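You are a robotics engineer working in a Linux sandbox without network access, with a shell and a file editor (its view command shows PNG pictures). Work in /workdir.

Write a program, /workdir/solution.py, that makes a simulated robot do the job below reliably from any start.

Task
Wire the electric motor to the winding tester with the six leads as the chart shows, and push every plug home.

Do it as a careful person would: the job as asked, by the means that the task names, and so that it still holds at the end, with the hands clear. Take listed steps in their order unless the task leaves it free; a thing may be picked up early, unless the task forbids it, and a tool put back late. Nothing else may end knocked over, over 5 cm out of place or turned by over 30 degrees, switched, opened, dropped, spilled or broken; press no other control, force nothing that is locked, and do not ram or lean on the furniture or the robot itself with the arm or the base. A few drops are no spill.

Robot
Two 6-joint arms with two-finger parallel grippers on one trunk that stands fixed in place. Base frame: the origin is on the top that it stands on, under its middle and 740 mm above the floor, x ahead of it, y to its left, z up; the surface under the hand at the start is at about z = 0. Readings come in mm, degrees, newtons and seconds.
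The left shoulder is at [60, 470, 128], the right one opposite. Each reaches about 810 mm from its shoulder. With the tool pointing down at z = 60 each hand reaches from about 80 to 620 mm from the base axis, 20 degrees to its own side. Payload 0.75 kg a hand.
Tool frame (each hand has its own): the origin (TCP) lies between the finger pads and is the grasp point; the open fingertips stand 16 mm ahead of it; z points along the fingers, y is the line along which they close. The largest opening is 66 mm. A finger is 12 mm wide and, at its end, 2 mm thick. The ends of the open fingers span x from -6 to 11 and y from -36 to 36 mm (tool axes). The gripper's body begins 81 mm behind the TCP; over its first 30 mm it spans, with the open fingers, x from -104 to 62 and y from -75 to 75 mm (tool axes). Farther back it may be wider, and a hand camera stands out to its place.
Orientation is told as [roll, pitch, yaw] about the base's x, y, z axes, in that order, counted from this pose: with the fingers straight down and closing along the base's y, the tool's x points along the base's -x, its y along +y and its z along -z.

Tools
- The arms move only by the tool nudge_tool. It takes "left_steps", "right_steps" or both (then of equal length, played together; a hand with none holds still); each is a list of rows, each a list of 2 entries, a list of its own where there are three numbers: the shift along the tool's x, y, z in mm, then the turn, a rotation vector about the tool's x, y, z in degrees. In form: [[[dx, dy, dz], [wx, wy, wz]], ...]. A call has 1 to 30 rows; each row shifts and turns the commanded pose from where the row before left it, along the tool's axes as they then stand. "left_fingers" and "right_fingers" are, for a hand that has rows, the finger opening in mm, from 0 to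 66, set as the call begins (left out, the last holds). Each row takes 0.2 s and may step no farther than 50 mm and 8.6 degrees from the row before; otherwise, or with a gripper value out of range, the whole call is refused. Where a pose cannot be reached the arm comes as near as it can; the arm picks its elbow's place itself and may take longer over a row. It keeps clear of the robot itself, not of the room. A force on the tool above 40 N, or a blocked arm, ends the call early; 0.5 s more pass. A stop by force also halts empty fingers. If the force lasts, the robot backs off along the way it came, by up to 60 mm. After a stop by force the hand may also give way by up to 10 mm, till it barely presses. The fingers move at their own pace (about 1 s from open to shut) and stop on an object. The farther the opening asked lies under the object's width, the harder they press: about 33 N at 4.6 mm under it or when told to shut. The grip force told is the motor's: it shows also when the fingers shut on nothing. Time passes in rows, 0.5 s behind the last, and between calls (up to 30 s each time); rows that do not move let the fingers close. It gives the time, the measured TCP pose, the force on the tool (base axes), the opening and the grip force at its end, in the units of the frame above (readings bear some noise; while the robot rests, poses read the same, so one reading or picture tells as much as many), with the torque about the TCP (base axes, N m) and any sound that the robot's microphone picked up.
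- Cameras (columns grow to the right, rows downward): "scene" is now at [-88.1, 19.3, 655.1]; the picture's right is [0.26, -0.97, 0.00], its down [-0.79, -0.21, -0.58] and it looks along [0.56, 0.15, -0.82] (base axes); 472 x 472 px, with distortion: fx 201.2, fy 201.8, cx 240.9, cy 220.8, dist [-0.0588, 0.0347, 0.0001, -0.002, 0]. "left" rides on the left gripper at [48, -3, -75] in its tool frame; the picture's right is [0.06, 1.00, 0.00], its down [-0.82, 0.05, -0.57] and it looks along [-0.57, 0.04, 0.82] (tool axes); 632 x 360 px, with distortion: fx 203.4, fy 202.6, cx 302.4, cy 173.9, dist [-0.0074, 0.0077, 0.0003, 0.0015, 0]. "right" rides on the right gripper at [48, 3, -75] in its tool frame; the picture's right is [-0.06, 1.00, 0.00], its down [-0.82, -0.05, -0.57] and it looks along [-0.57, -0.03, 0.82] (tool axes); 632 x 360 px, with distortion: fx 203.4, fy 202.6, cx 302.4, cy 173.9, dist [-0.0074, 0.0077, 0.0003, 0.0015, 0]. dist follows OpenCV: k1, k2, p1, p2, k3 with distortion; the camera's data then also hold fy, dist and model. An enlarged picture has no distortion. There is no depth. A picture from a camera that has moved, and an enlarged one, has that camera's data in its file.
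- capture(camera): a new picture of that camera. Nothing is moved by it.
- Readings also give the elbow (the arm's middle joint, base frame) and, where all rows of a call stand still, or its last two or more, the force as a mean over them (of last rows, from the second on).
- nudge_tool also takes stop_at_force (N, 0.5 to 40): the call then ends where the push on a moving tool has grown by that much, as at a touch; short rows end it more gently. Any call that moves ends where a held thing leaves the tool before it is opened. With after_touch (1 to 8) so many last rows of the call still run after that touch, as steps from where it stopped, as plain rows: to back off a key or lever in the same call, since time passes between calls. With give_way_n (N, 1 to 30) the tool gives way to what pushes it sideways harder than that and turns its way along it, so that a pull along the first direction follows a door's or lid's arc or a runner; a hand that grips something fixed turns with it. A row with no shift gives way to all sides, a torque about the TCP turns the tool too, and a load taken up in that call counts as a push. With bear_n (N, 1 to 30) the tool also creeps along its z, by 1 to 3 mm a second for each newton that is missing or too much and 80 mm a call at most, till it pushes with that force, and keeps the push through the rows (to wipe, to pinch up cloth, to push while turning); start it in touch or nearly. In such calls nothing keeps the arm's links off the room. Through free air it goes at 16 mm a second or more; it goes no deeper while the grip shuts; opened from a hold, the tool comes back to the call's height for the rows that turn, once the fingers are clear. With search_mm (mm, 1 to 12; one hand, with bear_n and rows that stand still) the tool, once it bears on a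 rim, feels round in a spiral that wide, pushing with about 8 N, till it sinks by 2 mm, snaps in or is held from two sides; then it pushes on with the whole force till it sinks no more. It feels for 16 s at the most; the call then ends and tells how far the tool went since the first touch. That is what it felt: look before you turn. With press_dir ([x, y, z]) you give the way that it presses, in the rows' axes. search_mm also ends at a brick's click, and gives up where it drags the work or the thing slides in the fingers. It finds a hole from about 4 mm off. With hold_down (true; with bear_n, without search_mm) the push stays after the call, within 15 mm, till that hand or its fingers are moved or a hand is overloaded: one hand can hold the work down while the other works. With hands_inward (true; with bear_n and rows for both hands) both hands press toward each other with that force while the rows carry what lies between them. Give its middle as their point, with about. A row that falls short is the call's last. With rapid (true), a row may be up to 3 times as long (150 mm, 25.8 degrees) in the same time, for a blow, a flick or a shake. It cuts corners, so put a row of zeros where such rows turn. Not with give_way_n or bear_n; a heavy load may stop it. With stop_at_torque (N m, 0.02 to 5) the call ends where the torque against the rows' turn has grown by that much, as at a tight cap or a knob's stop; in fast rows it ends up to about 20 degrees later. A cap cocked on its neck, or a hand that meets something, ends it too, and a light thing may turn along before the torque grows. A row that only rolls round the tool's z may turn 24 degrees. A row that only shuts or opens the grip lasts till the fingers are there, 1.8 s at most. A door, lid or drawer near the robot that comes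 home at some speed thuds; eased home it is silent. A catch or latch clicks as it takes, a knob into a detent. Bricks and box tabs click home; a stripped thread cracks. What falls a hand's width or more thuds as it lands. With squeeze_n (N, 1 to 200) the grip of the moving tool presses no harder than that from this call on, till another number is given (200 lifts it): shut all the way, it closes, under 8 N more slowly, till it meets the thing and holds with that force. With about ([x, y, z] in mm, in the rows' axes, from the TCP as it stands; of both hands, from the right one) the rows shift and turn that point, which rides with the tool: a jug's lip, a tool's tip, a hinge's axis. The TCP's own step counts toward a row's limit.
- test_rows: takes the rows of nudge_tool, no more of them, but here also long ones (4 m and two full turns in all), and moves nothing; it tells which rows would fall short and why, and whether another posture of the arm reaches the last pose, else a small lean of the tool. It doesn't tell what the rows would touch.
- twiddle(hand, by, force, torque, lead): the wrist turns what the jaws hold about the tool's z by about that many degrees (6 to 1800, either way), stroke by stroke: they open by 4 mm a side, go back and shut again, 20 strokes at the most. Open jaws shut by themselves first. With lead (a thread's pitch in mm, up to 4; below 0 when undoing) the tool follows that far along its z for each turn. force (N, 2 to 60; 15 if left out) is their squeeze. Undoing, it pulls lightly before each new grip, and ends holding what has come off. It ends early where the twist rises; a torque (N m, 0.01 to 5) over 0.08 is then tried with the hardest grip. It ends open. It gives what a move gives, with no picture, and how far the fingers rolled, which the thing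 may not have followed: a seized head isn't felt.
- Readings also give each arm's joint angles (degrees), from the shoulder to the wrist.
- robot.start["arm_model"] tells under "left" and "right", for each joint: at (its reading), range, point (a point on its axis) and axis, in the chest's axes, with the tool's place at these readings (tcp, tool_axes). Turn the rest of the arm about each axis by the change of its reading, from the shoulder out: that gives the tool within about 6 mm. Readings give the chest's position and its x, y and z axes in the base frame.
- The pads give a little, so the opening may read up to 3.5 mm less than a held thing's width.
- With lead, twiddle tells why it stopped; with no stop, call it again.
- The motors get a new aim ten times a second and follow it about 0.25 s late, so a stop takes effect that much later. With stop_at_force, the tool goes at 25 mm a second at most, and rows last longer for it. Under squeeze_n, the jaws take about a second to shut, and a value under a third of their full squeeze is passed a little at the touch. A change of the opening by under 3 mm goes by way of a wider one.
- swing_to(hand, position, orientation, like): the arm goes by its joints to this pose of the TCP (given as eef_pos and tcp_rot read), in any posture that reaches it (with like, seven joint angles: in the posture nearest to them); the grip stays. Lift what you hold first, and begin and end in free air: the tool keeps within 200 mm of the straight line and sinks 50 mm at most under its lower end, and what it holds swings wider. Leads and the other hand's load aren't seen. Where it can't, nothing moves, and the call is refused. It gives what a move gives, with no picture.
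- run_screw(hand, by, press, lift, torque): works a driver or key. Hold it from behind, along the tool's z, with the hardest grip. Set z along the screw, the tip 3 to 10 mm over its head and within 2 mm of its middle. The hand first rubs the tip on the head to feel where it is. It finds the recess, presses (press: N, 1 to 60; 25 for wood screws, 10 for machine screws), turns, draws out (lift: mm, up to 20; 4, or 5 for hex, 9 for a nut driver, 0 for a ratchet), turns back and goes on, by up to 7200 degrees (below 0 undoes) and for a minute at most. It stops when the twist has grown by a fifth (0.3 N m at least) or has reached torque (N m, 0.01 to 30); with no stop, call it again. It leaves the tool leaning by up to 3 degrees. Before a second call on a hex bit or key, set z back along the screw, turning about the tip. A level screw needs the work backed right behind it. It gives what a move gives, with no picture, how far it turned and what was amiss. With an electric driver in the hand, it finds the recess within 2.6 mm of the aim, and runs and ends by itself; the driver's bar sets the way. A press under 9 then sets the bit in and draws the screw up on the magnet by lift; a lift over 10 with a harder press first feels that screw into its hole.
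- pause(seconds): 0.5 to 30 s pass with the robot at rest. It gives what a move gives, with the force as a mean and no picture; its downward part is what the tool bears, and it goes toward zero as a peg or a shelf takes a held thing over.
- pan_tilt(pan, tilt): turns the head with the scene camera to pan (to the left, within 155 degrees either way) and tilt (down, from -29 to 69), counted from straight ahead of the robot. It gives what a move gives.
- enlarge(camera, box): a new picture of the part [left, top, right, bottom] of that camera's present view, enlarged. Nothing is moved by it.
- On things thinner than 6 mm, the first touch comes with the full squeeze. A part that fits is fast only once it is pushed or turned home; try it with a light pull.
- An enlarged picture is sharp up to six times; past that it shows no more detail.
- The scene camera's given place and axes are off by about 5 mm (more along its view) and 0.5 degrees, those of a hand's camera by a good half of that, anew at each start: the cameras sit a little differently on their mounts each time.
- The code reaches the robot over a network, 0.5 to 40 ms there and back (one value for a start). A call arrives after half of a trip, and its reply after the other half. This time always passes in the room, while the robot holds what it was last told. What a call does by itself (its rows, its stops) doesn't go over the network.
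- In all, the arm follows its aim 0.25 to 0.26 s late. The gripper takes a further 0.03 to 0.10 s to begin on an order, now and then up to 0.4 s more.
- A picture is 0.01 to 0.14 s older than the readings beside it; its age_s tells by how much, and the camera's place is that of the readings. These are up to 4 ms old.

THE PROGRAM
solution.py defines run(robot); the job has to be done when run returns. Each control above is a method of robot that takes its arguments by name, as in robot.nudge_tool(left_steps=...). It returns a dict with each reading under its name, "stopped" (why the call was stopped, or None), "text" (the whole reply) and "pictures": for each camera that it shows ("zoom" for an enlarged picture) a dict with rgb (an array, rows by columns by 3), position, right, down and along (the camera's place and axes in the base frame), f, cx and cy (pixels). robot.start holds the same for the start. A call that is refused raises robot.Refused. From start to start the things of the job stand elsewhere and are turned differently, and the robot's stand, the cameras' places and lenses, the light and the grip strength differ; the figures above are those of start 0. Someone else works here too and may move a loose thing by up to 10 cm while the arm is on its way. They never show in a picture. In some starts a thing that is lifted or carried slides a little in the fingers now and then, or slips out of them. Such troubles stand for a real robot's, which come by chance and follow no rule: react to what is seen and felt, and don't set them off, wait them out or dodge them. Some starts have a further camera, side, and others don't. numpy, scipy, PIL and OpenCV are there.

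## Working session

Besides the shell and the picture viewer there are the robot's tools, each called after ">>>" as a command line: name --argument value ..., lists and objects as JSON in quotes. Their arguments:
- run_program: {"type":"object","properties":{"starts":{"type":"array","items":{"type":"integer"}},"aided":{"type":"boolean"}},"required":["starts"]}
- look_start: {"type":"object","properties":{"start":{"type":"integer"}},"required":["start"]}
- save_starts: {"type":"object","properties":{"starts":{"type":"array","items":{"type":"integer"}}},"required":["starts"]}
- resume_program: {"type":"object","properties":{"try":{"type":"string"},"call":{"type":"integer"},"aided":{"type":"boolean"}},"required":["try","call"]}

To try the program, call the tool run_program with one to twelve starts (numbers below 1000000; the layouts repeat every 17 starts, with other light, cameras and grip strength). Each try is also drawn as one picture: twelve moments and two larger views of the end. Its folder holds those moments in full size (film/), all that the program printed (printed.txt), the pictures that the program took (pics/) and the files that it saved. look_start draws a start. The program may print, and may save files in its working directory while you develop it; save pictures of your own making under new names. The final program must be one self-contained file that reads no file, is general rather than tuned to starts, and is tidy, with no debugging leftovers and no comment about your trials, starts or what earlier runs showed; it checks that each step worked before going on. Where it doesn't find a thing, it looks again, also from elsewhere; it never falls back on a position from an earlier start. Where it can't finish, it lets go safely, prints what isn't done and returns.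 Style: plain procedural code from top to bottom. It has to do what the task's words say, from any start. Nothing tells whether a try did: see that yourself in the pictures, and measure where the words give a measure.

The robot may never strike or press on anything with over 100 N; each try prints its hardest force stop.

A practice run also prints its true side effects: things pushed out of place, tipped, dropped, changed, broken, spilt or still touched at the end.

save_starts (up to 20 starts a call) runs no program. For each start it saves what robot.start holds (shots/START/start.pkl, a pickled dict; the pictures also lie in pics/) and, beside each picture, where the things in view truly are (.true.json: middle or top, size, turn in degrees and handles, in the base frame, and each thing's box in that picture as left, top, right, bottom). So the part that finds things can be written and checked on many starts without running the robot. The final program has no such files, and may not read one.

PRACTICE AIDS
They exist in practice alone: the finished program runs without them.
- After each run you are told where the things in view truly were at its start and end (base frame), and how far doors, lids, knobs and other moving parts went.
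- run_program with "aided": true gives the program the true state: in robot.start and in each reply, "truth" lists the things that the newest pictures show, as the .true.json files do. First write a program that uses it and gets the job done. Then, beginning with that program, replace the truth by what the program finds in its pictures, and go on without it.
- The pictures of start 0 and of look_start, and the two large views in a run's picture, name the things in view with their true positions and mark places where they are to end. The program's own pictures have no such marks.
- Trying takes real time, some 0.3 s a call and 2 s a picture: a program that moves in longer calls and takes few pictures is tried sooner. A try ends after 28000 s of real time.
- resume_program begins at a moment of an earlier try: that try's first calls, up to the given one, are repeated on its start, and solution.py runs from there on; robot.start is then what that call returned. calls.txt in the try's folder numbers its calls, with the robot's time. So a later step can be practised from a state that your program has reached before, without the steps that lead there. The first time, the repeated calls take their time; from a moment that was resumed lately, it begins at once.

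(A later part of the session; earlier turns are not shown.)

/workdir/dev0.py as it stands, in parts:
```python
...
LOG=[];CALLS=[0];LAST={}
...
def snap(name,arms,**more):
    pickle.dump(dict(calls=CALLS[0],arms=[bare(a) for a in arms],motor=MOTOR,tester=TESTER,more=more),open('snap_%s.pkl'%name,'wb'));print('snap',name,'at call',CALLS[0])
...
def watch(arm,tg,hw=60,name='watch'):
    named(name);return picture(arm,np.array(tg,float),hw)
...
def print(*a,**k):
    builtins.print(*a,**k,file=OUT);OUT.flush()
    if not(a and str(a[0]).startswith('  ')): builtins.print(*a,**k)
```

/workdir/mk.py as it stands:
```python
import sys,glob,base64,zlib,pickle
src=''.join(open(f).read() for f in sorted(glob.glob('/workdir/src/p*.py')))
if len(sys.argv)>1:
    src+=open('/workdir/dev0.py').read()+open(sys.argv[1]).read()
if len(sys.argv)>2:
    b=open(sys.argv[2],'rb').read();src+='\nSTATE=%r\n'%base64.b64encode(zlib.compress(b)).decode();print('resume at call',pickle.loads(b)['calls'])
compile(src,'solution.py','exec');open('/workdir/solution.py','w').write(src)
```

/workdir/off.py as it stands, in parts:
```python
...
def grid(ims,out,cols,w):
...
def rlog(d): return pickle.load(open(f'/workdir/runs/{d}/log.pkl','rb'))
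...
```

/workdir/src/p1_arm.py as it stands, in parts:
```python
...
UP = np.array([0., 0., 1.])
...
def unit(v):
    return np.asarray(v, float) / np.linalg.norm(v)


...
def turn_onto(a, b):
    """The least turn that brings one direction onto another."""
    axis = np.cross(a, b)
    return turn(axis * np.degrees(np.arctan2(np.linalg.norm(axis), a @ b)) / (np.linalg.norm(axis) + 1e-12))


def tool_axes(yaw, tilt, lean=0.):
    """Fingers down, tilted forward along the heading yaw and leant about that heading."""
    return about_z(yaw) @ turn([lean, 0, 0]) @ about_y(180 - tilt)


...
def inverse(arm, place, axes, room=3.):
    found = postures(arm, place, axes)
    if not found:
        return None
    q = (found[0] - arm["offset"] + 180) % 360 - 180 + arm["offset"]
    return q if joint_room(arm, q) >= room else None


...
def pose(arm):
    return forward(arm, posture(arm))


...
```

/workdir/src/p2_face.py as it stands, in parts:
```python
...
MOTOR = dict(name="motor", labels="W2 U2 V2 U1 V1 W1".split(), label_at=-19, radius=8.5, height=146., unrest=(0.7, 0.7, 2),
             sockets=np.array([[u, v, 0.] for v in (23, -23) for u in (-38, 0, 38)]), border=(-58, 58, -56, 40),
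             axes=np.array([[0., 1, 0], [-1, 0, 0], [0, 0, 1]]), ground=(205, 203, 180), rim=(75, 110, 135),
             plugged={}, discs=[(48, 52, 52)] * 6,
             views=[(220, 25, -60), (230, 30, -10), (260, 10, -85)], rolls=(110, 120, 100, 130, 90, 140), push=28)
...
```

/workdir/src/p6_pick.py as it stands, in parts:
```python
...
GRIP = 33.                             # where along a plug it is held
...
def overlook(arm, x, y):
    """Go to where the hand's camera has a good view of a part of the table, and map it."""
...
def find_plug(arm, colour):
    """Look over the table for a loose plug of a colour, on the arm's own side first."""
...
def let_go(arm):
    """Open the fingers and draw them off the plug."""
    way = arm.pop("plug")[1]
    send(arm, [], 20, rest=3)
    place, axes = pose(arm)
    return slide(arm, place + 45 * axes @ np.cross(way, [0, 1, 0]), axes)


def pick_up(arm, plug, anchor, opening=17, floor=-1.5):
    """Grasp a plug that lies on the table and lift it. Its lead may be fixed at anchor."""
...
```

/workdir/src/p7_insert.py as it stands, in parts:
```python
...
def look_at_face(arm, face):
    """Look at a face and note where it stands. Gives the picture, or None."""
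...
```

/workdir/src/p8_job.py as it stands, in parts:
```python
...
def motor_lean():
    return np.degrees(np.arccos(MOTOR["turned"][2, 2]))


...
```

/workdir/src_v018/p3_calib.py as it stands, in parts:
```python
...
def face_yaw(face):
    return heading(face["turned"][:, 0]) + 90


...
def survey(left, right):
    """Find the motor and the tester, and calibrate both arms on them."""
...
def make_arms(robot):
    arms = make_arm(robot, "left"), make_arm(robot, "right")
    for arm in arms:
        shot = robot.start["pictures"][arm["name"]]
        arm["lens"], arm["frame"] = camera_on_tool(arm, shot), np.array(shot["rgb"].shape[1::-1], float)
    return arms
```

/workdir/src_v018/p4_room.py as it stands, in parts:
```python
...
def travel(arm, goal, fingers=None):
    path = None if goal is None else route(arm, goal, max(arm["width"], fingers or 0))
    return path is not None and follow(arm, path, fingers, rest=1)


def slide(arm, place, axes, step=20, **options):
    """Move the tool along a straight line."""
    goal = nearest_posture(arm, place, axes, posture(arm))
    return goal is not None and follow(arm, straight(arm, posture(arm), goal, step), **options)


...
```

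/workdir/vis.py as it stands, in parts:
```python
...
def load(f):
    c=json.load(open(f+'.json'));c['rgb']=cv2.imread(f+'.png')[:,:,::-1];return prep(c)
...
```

View /workdir/v/a.png

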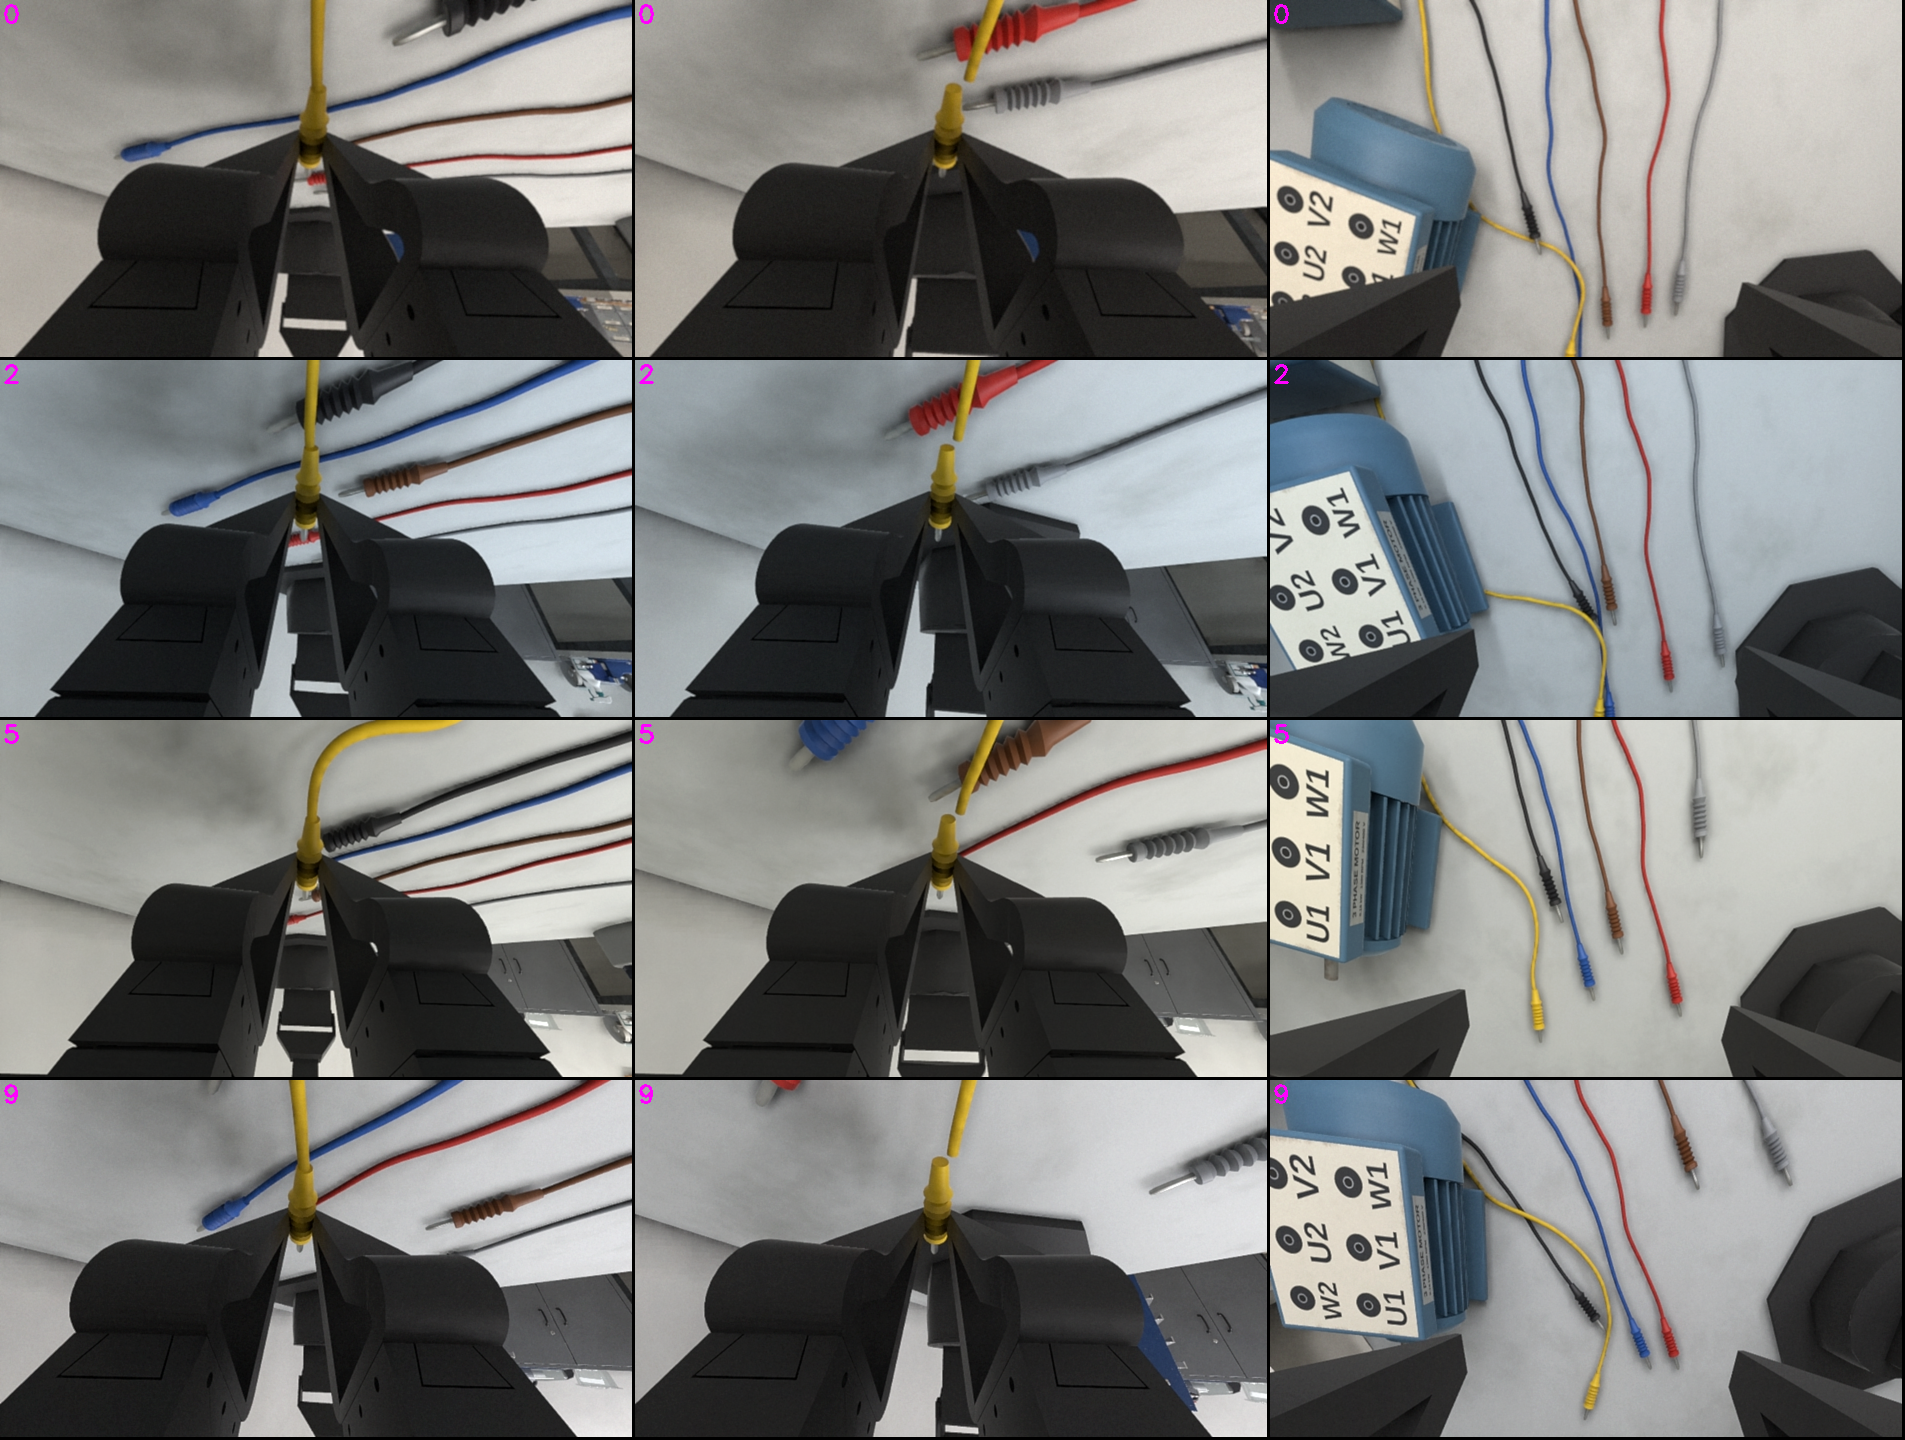

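```bash
cd /workdir && cat > e15.py <<'EOF'
def experiment(robot):
    L,R=make_arms(robot)
    survey(L,R);snap('survey',(L,R))
    print('lean %.2f'%motor_lean(),MOTOR['place'])
    plug=find_plug(L,'yellow')
    if plug is None or not pick_up(L,plug,None): return print('no pick')
    snap('held',(L,R),plug=plug)
    foot=MOTOR['place']+MOTOR['turned']@[-45,-65,-146]
    ln=np.linalg.norm(plug[0]-GRIP*plug[1]-foot);out=[]
    w=MOTOR['turned']@unit([-0.15,-0.5,0.87])
    A=turn_onto(-UP,-w)@tool_axes(90,0)
    travel(L,inverse(L,foot+(ln-25)*w,A))
    for extra in range(-15,200,15):
        if not slide(L,foot+(ln+extra)*w,A,rest=2,free=False): print('stopped',extra);break
        out.append(round(float(-L['force']@w)));print('   pull',extra,L['force'],L['width'],pose(L)[0])
        if extra%45==0:
            LOG.append(dict(tag='scene',im=robot.enlarge(camera='scene',box=[130,100,330,300])['pictures']['zoom']['rgb']))
        if L['width']<3 or out[-1]>30: break
    print('pull',out,L['width'])
    watch(L,pose(L)[0],60)
    slide(L,np.array([foot[0]-110,foot[1]+ln-20,50]),tool_axes(90,-30))
    let_go(L)
    look_at_face(L,MOTOR);print('lean %.2f'%motor_lean(),MOTOR['place'],face_yaw(MOTOR))
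    overlook(L,290,250)
EOF
python mk.py e15.py
```

```text
(no output)
```

>>> run_program --starts '[0,2,5,9]'

```text
start 0: the program ran to its end; ended at 89 s after 62 calls; force stops 0; side effects: none; picture: runs/020_start0/film.png
truly, at the start (base frame, mm): grey lead middle [173.0, 109.0, 2.0]; grey plug middle [213.0, 387.0, 6.0], turned 171.0 degrees; grey plug middle [134.0, -169.0, 6.0], turned 170.0 degrees; red lead middle [219.0, 118.0, 2.0]; red plug middle [248.0, 397.0, 6.0], turned 173.0 degrees; red plug middle [190.0, -162.0, 6.0], turned 173.0 degrees; brown lead middle [284.0, 126.0, 2.0]; brown plug middle [293.0, 407.0, 6.0], turned 177.0 degrees; brown plug middle [277.0, -155.0, 6.0], turned 177.0 degrees; blue lead middle [324.0, 240.0, 2.0]; blue plug middle [337.0, 521.0, 6.0], turned 177.0 degrees; blue plug middle [314.0, -41.0, 6.0], turned 177.0 degrees; black lead middle [393.0, 23.0, 2.0]; black plug middle [358.0, 302.0, 6.0], turned -174.0 degrees; black plug middle [428.0, -256.0, 6.0], turned -174.0 degrees; yellow lead middle [438.0, 172.0, 3.0]
truly, at the end (base frame, mm): grey lead middle [173.0, 109.0, 2.0]; grey plug middle [213.0, 387.0, 6.0], turned 171.0 degrees; grey plug middle [134.0, -169.0, 6.0], turned 170.0 degrees; red lead middle [219.0, 118.0, 2.0]; red plug middle [248.0, 397.0, 6.0], turned 173.0 degrees; red plug middle [190.0, -162.0, 6.0], turned 173.0 degrees; brown lead middle [284.0, 126.0, 2.0]; brown plug middle [293.0, 407.0, 6.0], turned 167.0 degrees; brown plug middle [277.0, -155.0, 6.0], turned 177.0 degrees; blue lead middle [324.0, 240.0, 2.0]; blue plug middle [337.0, 521.0, 6.0], turned 176.0 degrees; blue plug middle [314.0, -41.0, 6.0], turned 176.0 degrees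; black lead middle [397.0, 26.0, 2.0]; black plug middle [357.0, 304.0, 6.0], turned -170.0 degrees; black plug middle [427.0, -253.0, 6.0], turned -175.0 degrees; yellow lead middle [331.0, 285.0, 7.0]
calibration 9 0.26900496114949385
snap survey at call 21
lean 1.95 [511.31 268.07 147.07]
snap held at call 33
pull [8, 9, 13, 13, 16, 17, 17, 15, 17, 15, 15, 15, 3, 5, 3] 10.8
lean 0.20 [489.02 250.01 144.99] 18.22744282267935

start 2: the program ran to its end; ended at 90 s after 62 calls; force stops 0; side effects: none; picture: runs/020_start2/film.png
truly, at the start (base frame, mm): grey lead middle [193.0, 131.0, 2.0]; grey plug middle [179.0, 412.0, 6.0], turned -178.0 degrees; grey plug middle [208.0, -149.0, 6.0], turned -178.0 degrees; red lead middle [239.0, 149.0, 2.0]; red plug middle [239.0, 430.0, 6.0], turned 179.0 degrees; red plug middle [240.0, -132.0, 6.0], turned 179.0 degrees; brown lead middle [284.0, 59.0, 2.0]; brown plug middle [286.0, 340.0, 6.0], turned 178.0 degrees; brown plug middle [283.0, -222.0, 6.0], turned 178.0 degrees; blue lead middle [317.0, 197.0, 2.0]; blue plug middle [322.0, 478.0, 6.0], turned 178.0 degrees; blue plug middle [314.0, -84.0, 6.0], turned 178.0 degrees; black lead middle [331.0, 75.0, 2.0]; black plug middle [344.0, 356.0, 6.0], turned 176.0 degrees; black plug middle [318.0, -206.0, 6.0], turned 176.0 degrees; yellow lead middle [433.0, 171.0, 3.0]
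truly, at the end (base frame, mm): grey lead middle [193.0, 131.0, 2.0]; grey plug middle [179.0, 412.0, 6.0], turned -178.0 degrees; grey plug middle [208.0, -149.0, 6.0], turned -178.0 degrees; red lead middle [239.0, 149.0, 2.0]; red plug middle [239.0, 430.0, 6.0], turned 179.0 degrees; red plug middle [240.0, -132.0, 6.0], turned 179.0 degrees; brown lead middle [284.0, 59.0, 2.0]; brown plug middle [288.0, 340.0, 7.0], turned 150.0 degrees; brown plug middle [283.0, -222.0, 6.0], turned 178.0 degrees; blue lead middle [317.0, 197.0, 2.0]; blue plug middle [322.0, 478.0, 6.0], turned 179.0 degrees; blue plug middle [314.0, -84.0, 6.0], turned 178.0 degrees; black lead middle [331.0, 75.0, 2.0]; black plug middle [344.0, 356.0, 6.0], turned 174.0 degrees; black plug middle [318.0, -206.0, 6.0], turned 176.0 degrees; yellow lead middle [380.0, 282.0, 8.0]
calibration 9 0.39636383132400377
snap survey at call 21
lean 2.55 [480.67 265.9  147.73]
snap held at call 33
pull [1, 4, 12, 12, 11, 12, 11, 12, 11, 12, 13, 11, 12, 10, 11] 10.8
lean 1.84 [470.28 261.24 147.06] 12.700648187946584

start 5: the program ran to its end; ended at 94 s after 65 calls; force stops 0; side effects: none; picture: runs/020_start5/film.png
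truly, at the start (base frame, mm): grey lead middle [162.0, -29.0, 2.0]; grey plug middle [185.0, 251.0, 6.0], turned 174.0 degrees; grey plug middle [139.0, -309.0, 6.0], turned 174.0 degrees; red lead middle [247.0, 121.0, 2.0]; red plug middle [231.0, 401.0, 6.0], turned -178.0 degrees; red plug middle [264.0, -160.0, 6.0], turned -178.0 degrees; brown lead middle [283.0, 38.0, 2.0]; brown plug middle [279.0, 319.0, 6.0], turned 180.0 degrees; brown plug middle [288.0, -243.0, 6.0], turned 180.0 degrees; blue lead middle [320.0, 79.0, 2.0]; blue plug middle [319.0, 360.0, 6.0], turned 179.0 degrees; blue plug middle [323.0, -202.0, 6.0], turned 179.0 degrees; black lead middle [336.0, -6.0, 2.0]; black plug middle [342.0, 275.0, 6.0], turned 178.0 degrees; black plug middle [330.0, -287.0, 6.0], turned 178.0 degrees; yellow lead middle [420.0, 75.0, 2.0]
truly, at the end (base frame, mm): grey lead middle [162.0, -29.0, 2.0]; grey plug middle [185.0, 251.0, 6.0], turned 174.0 degrees; grey plug middle [139.0, -309.0, 6.0], turned 174.0 degrees; red lead middle [247.0, 121.0, 2.0]; red plug middle [231.0, 401.0, 6.0], turned -178.0 degrees; red plug middle [264.0, -160.0, 6.0], turned -178.0 degrees; brown lead middle [283.0, 38.0, 2.0]; brown plug middle [279.0, 319.0, 6.0], turned 180.0 degrees; brown plug middle [288.0, -243.0, 6.0], turned 180.0 degrees; blue lead middle [320.0, 79.0, 2.0]; blue plug middle [319.0, 360.0, 6.0], turned 179.0 degrees; blue plug middle [323.0, -202.0, 6.0], turned 179.0 degrees; black lead middle [335.0, -6.0, 2.0]; black plug middle [341.0, 275.0, 6.0], turned 176.0 degrees; black plug middle [330.0, -287.0, 6.0], turned 177.0 degrees; yellow lead middle [385.0, 148.0, 10.0]
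calibration 10 0.2503658131722329
snap survey at call 23
lean 1.33 [513.02 166.77 146.96]
snap held at call 36
left hand: stopped in row 2 (left hand): the arm was blocked (upper arm on something outside); the commanded pose is now the measured one
stopped 195
pull [4, 2, 5, 6, 10, 8, 9, 15, 16, 14, 3, 3, 4, 6] 10.7
lean 0.19 [504.93 176.27 145.94] -16.637620412360192

start 9: the program ran to its end; ended at 94 s after 62 calls; force stops 0; side effects: none; picture: runs/020_start9/film.png
truly, at the start (base frame, mm): grey lead middle [180.0, 28.0, 2.0]; grey plug middle [124.0, 304.0, 6.0], turned -170.0 degrees; grey plug middle [236.0, -247.0, 6.0], turned -170.0 degrees; red lead middle [253.0, 154.0, 3.0]; red plug middle [272.0, 433.0, 6.0], turned 177.0 degrees; red plug middle [219.0, -122.0, 6.0], turned 178.0 degrees; brown lead middle [245.0, -2.0, 2.0]; brown plug middle [201.0, 272.0, 6.0], turned -177.0 degrees; brown plug middle [290.0, -278.0, 6.0], turned -175.0 degrees; blue lead middle [302.0, 139.0, 2.0]; blue plug middle [303.0, 420.0, 6.0], turned 179.0 degrees; blue plug middle [303.0, -142.0, 6.0], turned 179.0 degrees; black lead middle [392.0, 45.0, 3.0]; black plug middle [354.0, 320.0, 6.0], turned -172.0 degrees; black plug middle [437.0, -229.0, 6.0], turned -168.0 degrees; yellow lead middle [415.0, 134.0, 3.0]
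truly, at the end (base frame, mm): grey lead middle [180.0, 28.0, 2.0]; grey plug middle [124.0, 304.0, 6.0], turned -170.0 degrees; grey plug middle [236.0, -247.0, 6.0], turned -170.0 degrees; red lead middle [253.0, 154.0, 3.0]; red plug middle [271.0, 433.0, 6.0], turned 177.0 degrees; red plug middle [219.0, -122.0, 6.0], turned 178.0 degrees; brown lead middle [245.0, -2.0, 2.0]; brown plug middle [201.0, 272.0, 6.0], turned -177.0 degrees; brown plug middle [290.0, -278.0, 6.0], turned -175.0 degrees; blue lead middle [302.0, 139.0, 2.0]; blue plug middle [303.0, 419.0, 6.0], turned 179.0 degrees; blue plug middle [303.0, -142.0, 6.0], turned 179.0 degrees; black lead middle [394.0, 78.0, 3.0]; black plug middle [344.0, 352.0, 6.0], turned -174.0 degrees; black plug middle [429.0, -199.0, 6.0], turned -177.0 degrees; yellow lead middle [365.0, 164.0, 11.0]
calibration 10 0.2528722277460798
snap survey at call 23
lean 1.71 [491.67 190.17 147.33]
snap held at call 33
pull [3, 8, 9, 14, 13, 15, 15, 15, 14, 6, 5, 3, 2, 4, 4] 10.6
lean 0.26 [480.28 181.47 145.83] 11.171287729791942
```

```bash
cd /workdir
grep -E "pull |face" runs/020_start5/out.txt | tail -8; grep -E "face" runs/020_start[029]/out.txt;  python - <<'EOF'
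from off import *
import numpy as np, cv2
np.set_printoptions(precision=1,suppress=True,linewidth=200)
ims=[]
for s in (0,2,5,9):
    L=rlog('020_start%d'%s)
    S=[e['im'] for e in L if e['tag']=='scene']
    P=[e for e in L if e['tag']=='pic']
    for im in (S[0],S[2],S[-1],P[-1]['pic']['image']):
        im=np.clip(im*(220/np.percentile(im,97)),0,255).astype(np.uint8)
        cv2.putText(im,str(s),(3,22),0,.8,(255,0,255),2);ims.append(im)
    if s==5:
        for e in L:
            if e['tag']=='send' and not e['ok']: print(e['read'],e['reply']['left_elbow'],e['reply']['text'])
grid(ims,'a',4,440)
EOF
```

```text
   pull 120 [  4.2  -5.6 -13.1] 10.7 [338.77 272.85 202.15]
   pull 135 [ 0.7  0.3 -3. ] 10.7 [333.85 277.45 226.27]
   pull 150 [ 1.3  0.3 -2.8] 10.7 [326.87 280.22 240.08]
   pull 165 [ 1.1  0.3 -4.4] 10.7 [319.91 281.77 252.28]
   pull 180 [ 4.2 -0.9 -4.2] 10.7 [317.47 284.31 259.17]
pull [4, 2, 5, 6, 10, 8, 9, 15, 16, 14, 3, 3, 4, 6] 10.7
   face 0.17 of 0.89 [-2.52  4.3  -0.86] [ 0.2  -0.37  1.06]
   face 1.00 of 0.85 [-8.09  9.5  -1.02] [-0.31 -1.49 -8.65]
runs/020_start0/out.txt:   face 0.04 of 0.91 [-2.18  2.76  3.98] [-1.32 -0.63  0.55]
runs/020_start0/out.txt:   face 1.00 of 0.95 [-22.29 -18.05  -2.08] [ 0.26 -1.75 21.25]
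runs/020_start2/out.txt:   face 0.26 of 0.95 [-6.59  1.19  6.2 ] [0.1  7.44 3.73]
runs/020_start2/out.txt:   face 1.00 of 0.93 [-10.4   -4.67  -0.67] [-0.7  -0.14 11.4 ]
runs/020_start9/out.txt:   face 0.13 of 0.95 [-1.04 -1.87  0.26] [ 1.1   0.85 -6.45]
runs/020_start9/out.txt:   face 1.00 of 0.94 [-11.4   -8.71  -1.5 ] [ 0.19 -1.78  9.47]
[ -40.6  -25.2  113.4    8.4   65.2 -128.7] [4.0, 517.8, 425.0] time: 77.5
left_eef_pos: [317.1, 284.6, 257.5]
left_tcp_rot: [-26.3, 9.4, 84.2]
left_ft_force: [0.3, -0.6, 0.9]
left_ft_torque: [0.05, 0.11, 0.01]
left_grip_width: 10.7
left_gripper_force: 33.3
left_joint angles: [40.5, -25.1, 0.0, 113.3, -8.3, 65.1, 128.6]
left_elbow: [4.0, 517.8, 425.0]
right_eef_pos: [249.9, -440.5, 315.4]
right_tcp_rot: [0.4, 0.0, 20.1]
right_ft_force: [0.3, -1.2, 0.7]
right_ft_torque: [0.04, 0.0, 0.06]
right_grip_width: 66.0
right_gripper_force: 0.1
right_joint angles: [8.4, -28.7, 0.0, 100.2, 0.4, 108.6, -11.7]
right_elbow: [-31.0, -483.0, 420.0]
left joints allow a turn about the tool's z of: [300.0, -40.0]
the left upper arm leant on something, up to 47 N
chest position: [-0.1, -0.0, 128.0]
chest axes: [[1.0, 0.0, 0.0], [0.0, 1.0, 0.0], [0.0, 0.0, 1.0]]
head pan, tilt: [2.7, 55.4]
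hardest press of base, trunk or arm so far: 47 N
stops so far: 1
stopped in row 2 (left hand): the arm was blocked (upper arm on something outside); the commanded pose is now the measured one
```

View /workdir/v/a.png

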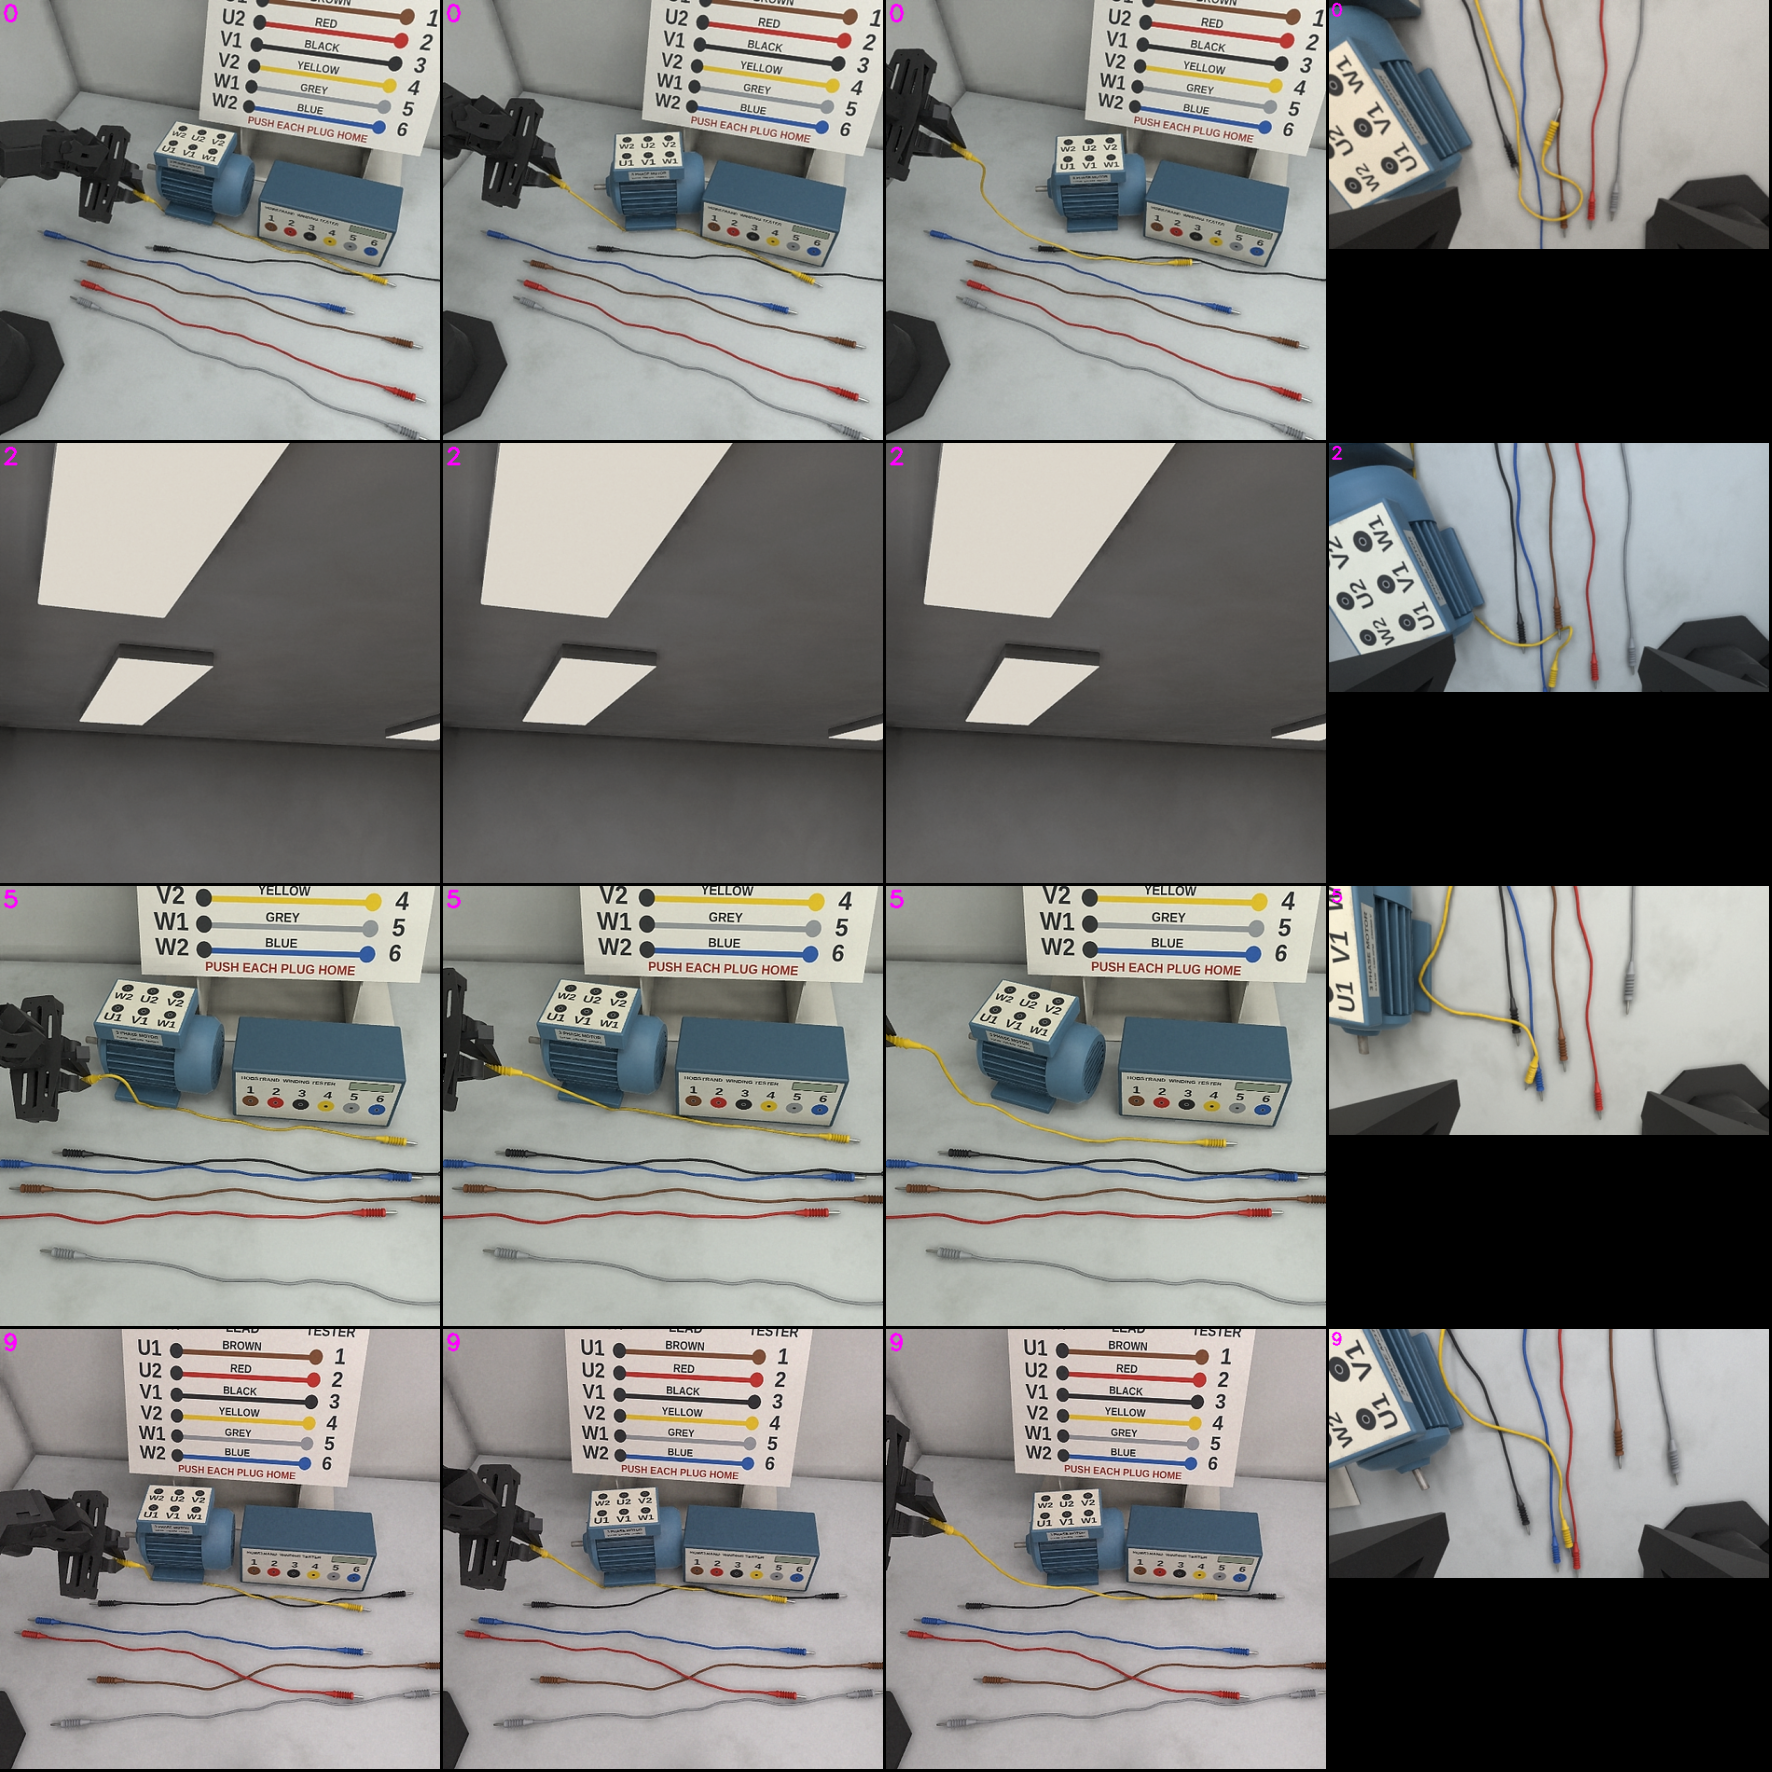

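View /workdir/runs/020_start5/film.png

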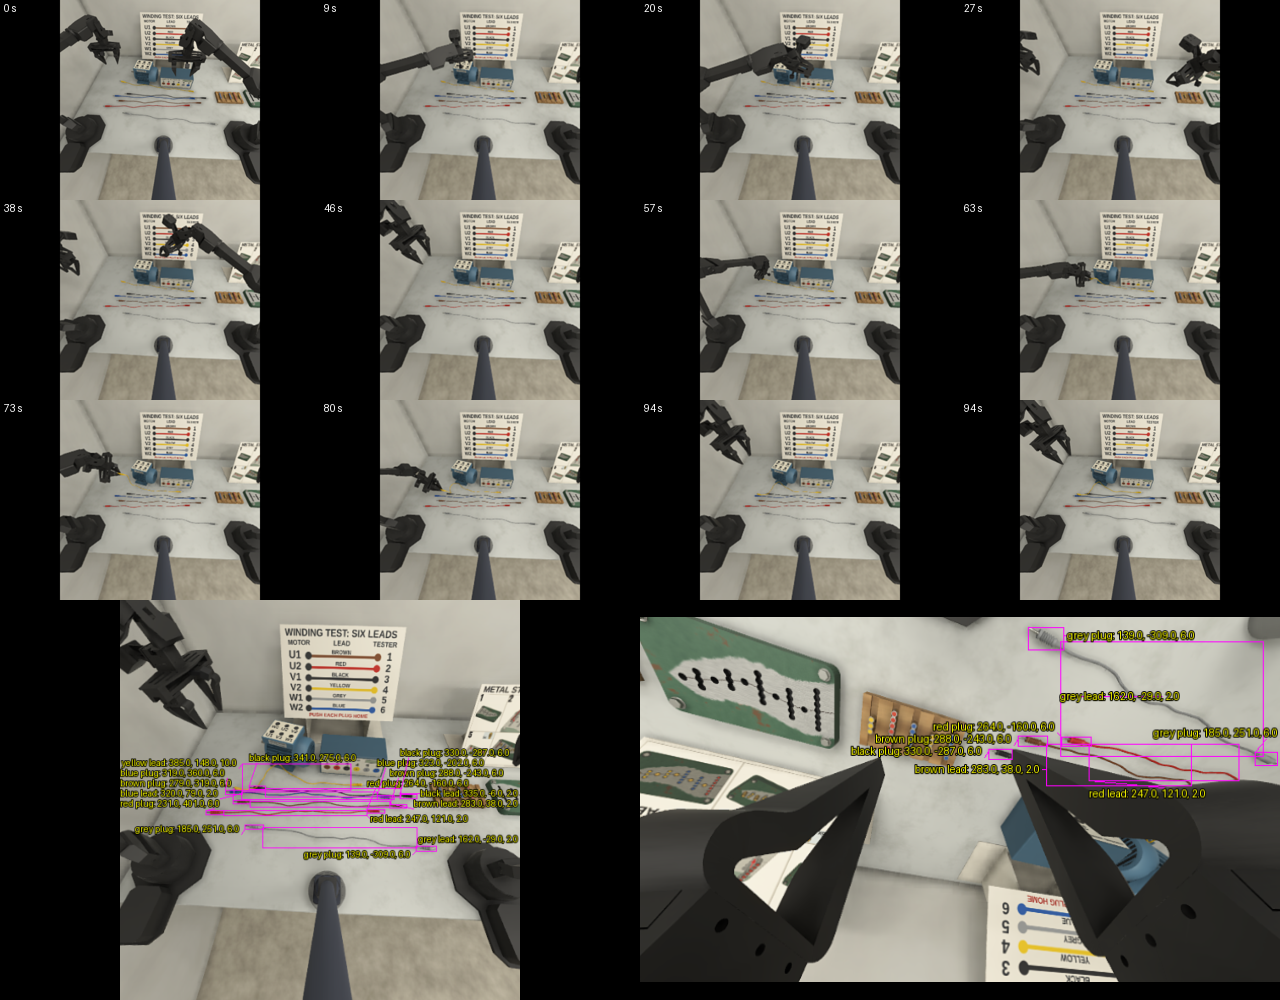

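```bash
cd /workdir && cat > t26.py <<'EOF'
from off import *
import numpy as np, cv2
ims=[]
for s in range(17):
    d=pickle.load(open(f'shots/{s}/start.pkl','rb'));p=d['pictures']['scene']
    R=np.c_[p['right'],p['down'],p['along']]
    xs=np.arange(900,-300,-3.);ys=np.arange(900,-900,-3.)
    P=np.dstack(list(np.meshgrid(xs,ys,indexing='ij'))+[np.zeros((len(xs),len(ys)))])
    c=((P-p['position'])@R).reshape(-1,3);c[c[:,2]<1]=[1e4,1e4,1]
    K=np.array([[p['f'],0,p['cx']],[0,p.get('fy',p['f']),p['cy']],[0,0,1]])
    px=cv2.projectPoints(c,np.zeros(3),np.zeros(3),K,np.array(p.get('dist',np.zeros(5)),float))[0].reshape(len(xs),len(ys),2).astype(np.float32)
    im=cv2.remap(p['rgb'],px[...,0],px[...,1],cv2.INTER_LINEAR)
    for y in (600,700,-600,-700):
        for x in range(0,400,8): im[x,int((900-y)/3)]=(255,0,0)
    for x in (700,800):
        for y in range(0,600,8): im[int((900-x)/3),y]=(255,0,0)
    cv2.putText(im,str(s),(3,22),0,.8,(255,0,255),2);ims.append(im)
grid(ims[:9],'a',3,600);grid(ims[9:],'b',3,600)
EOF
python t26.py
```

```text
(no output)
```

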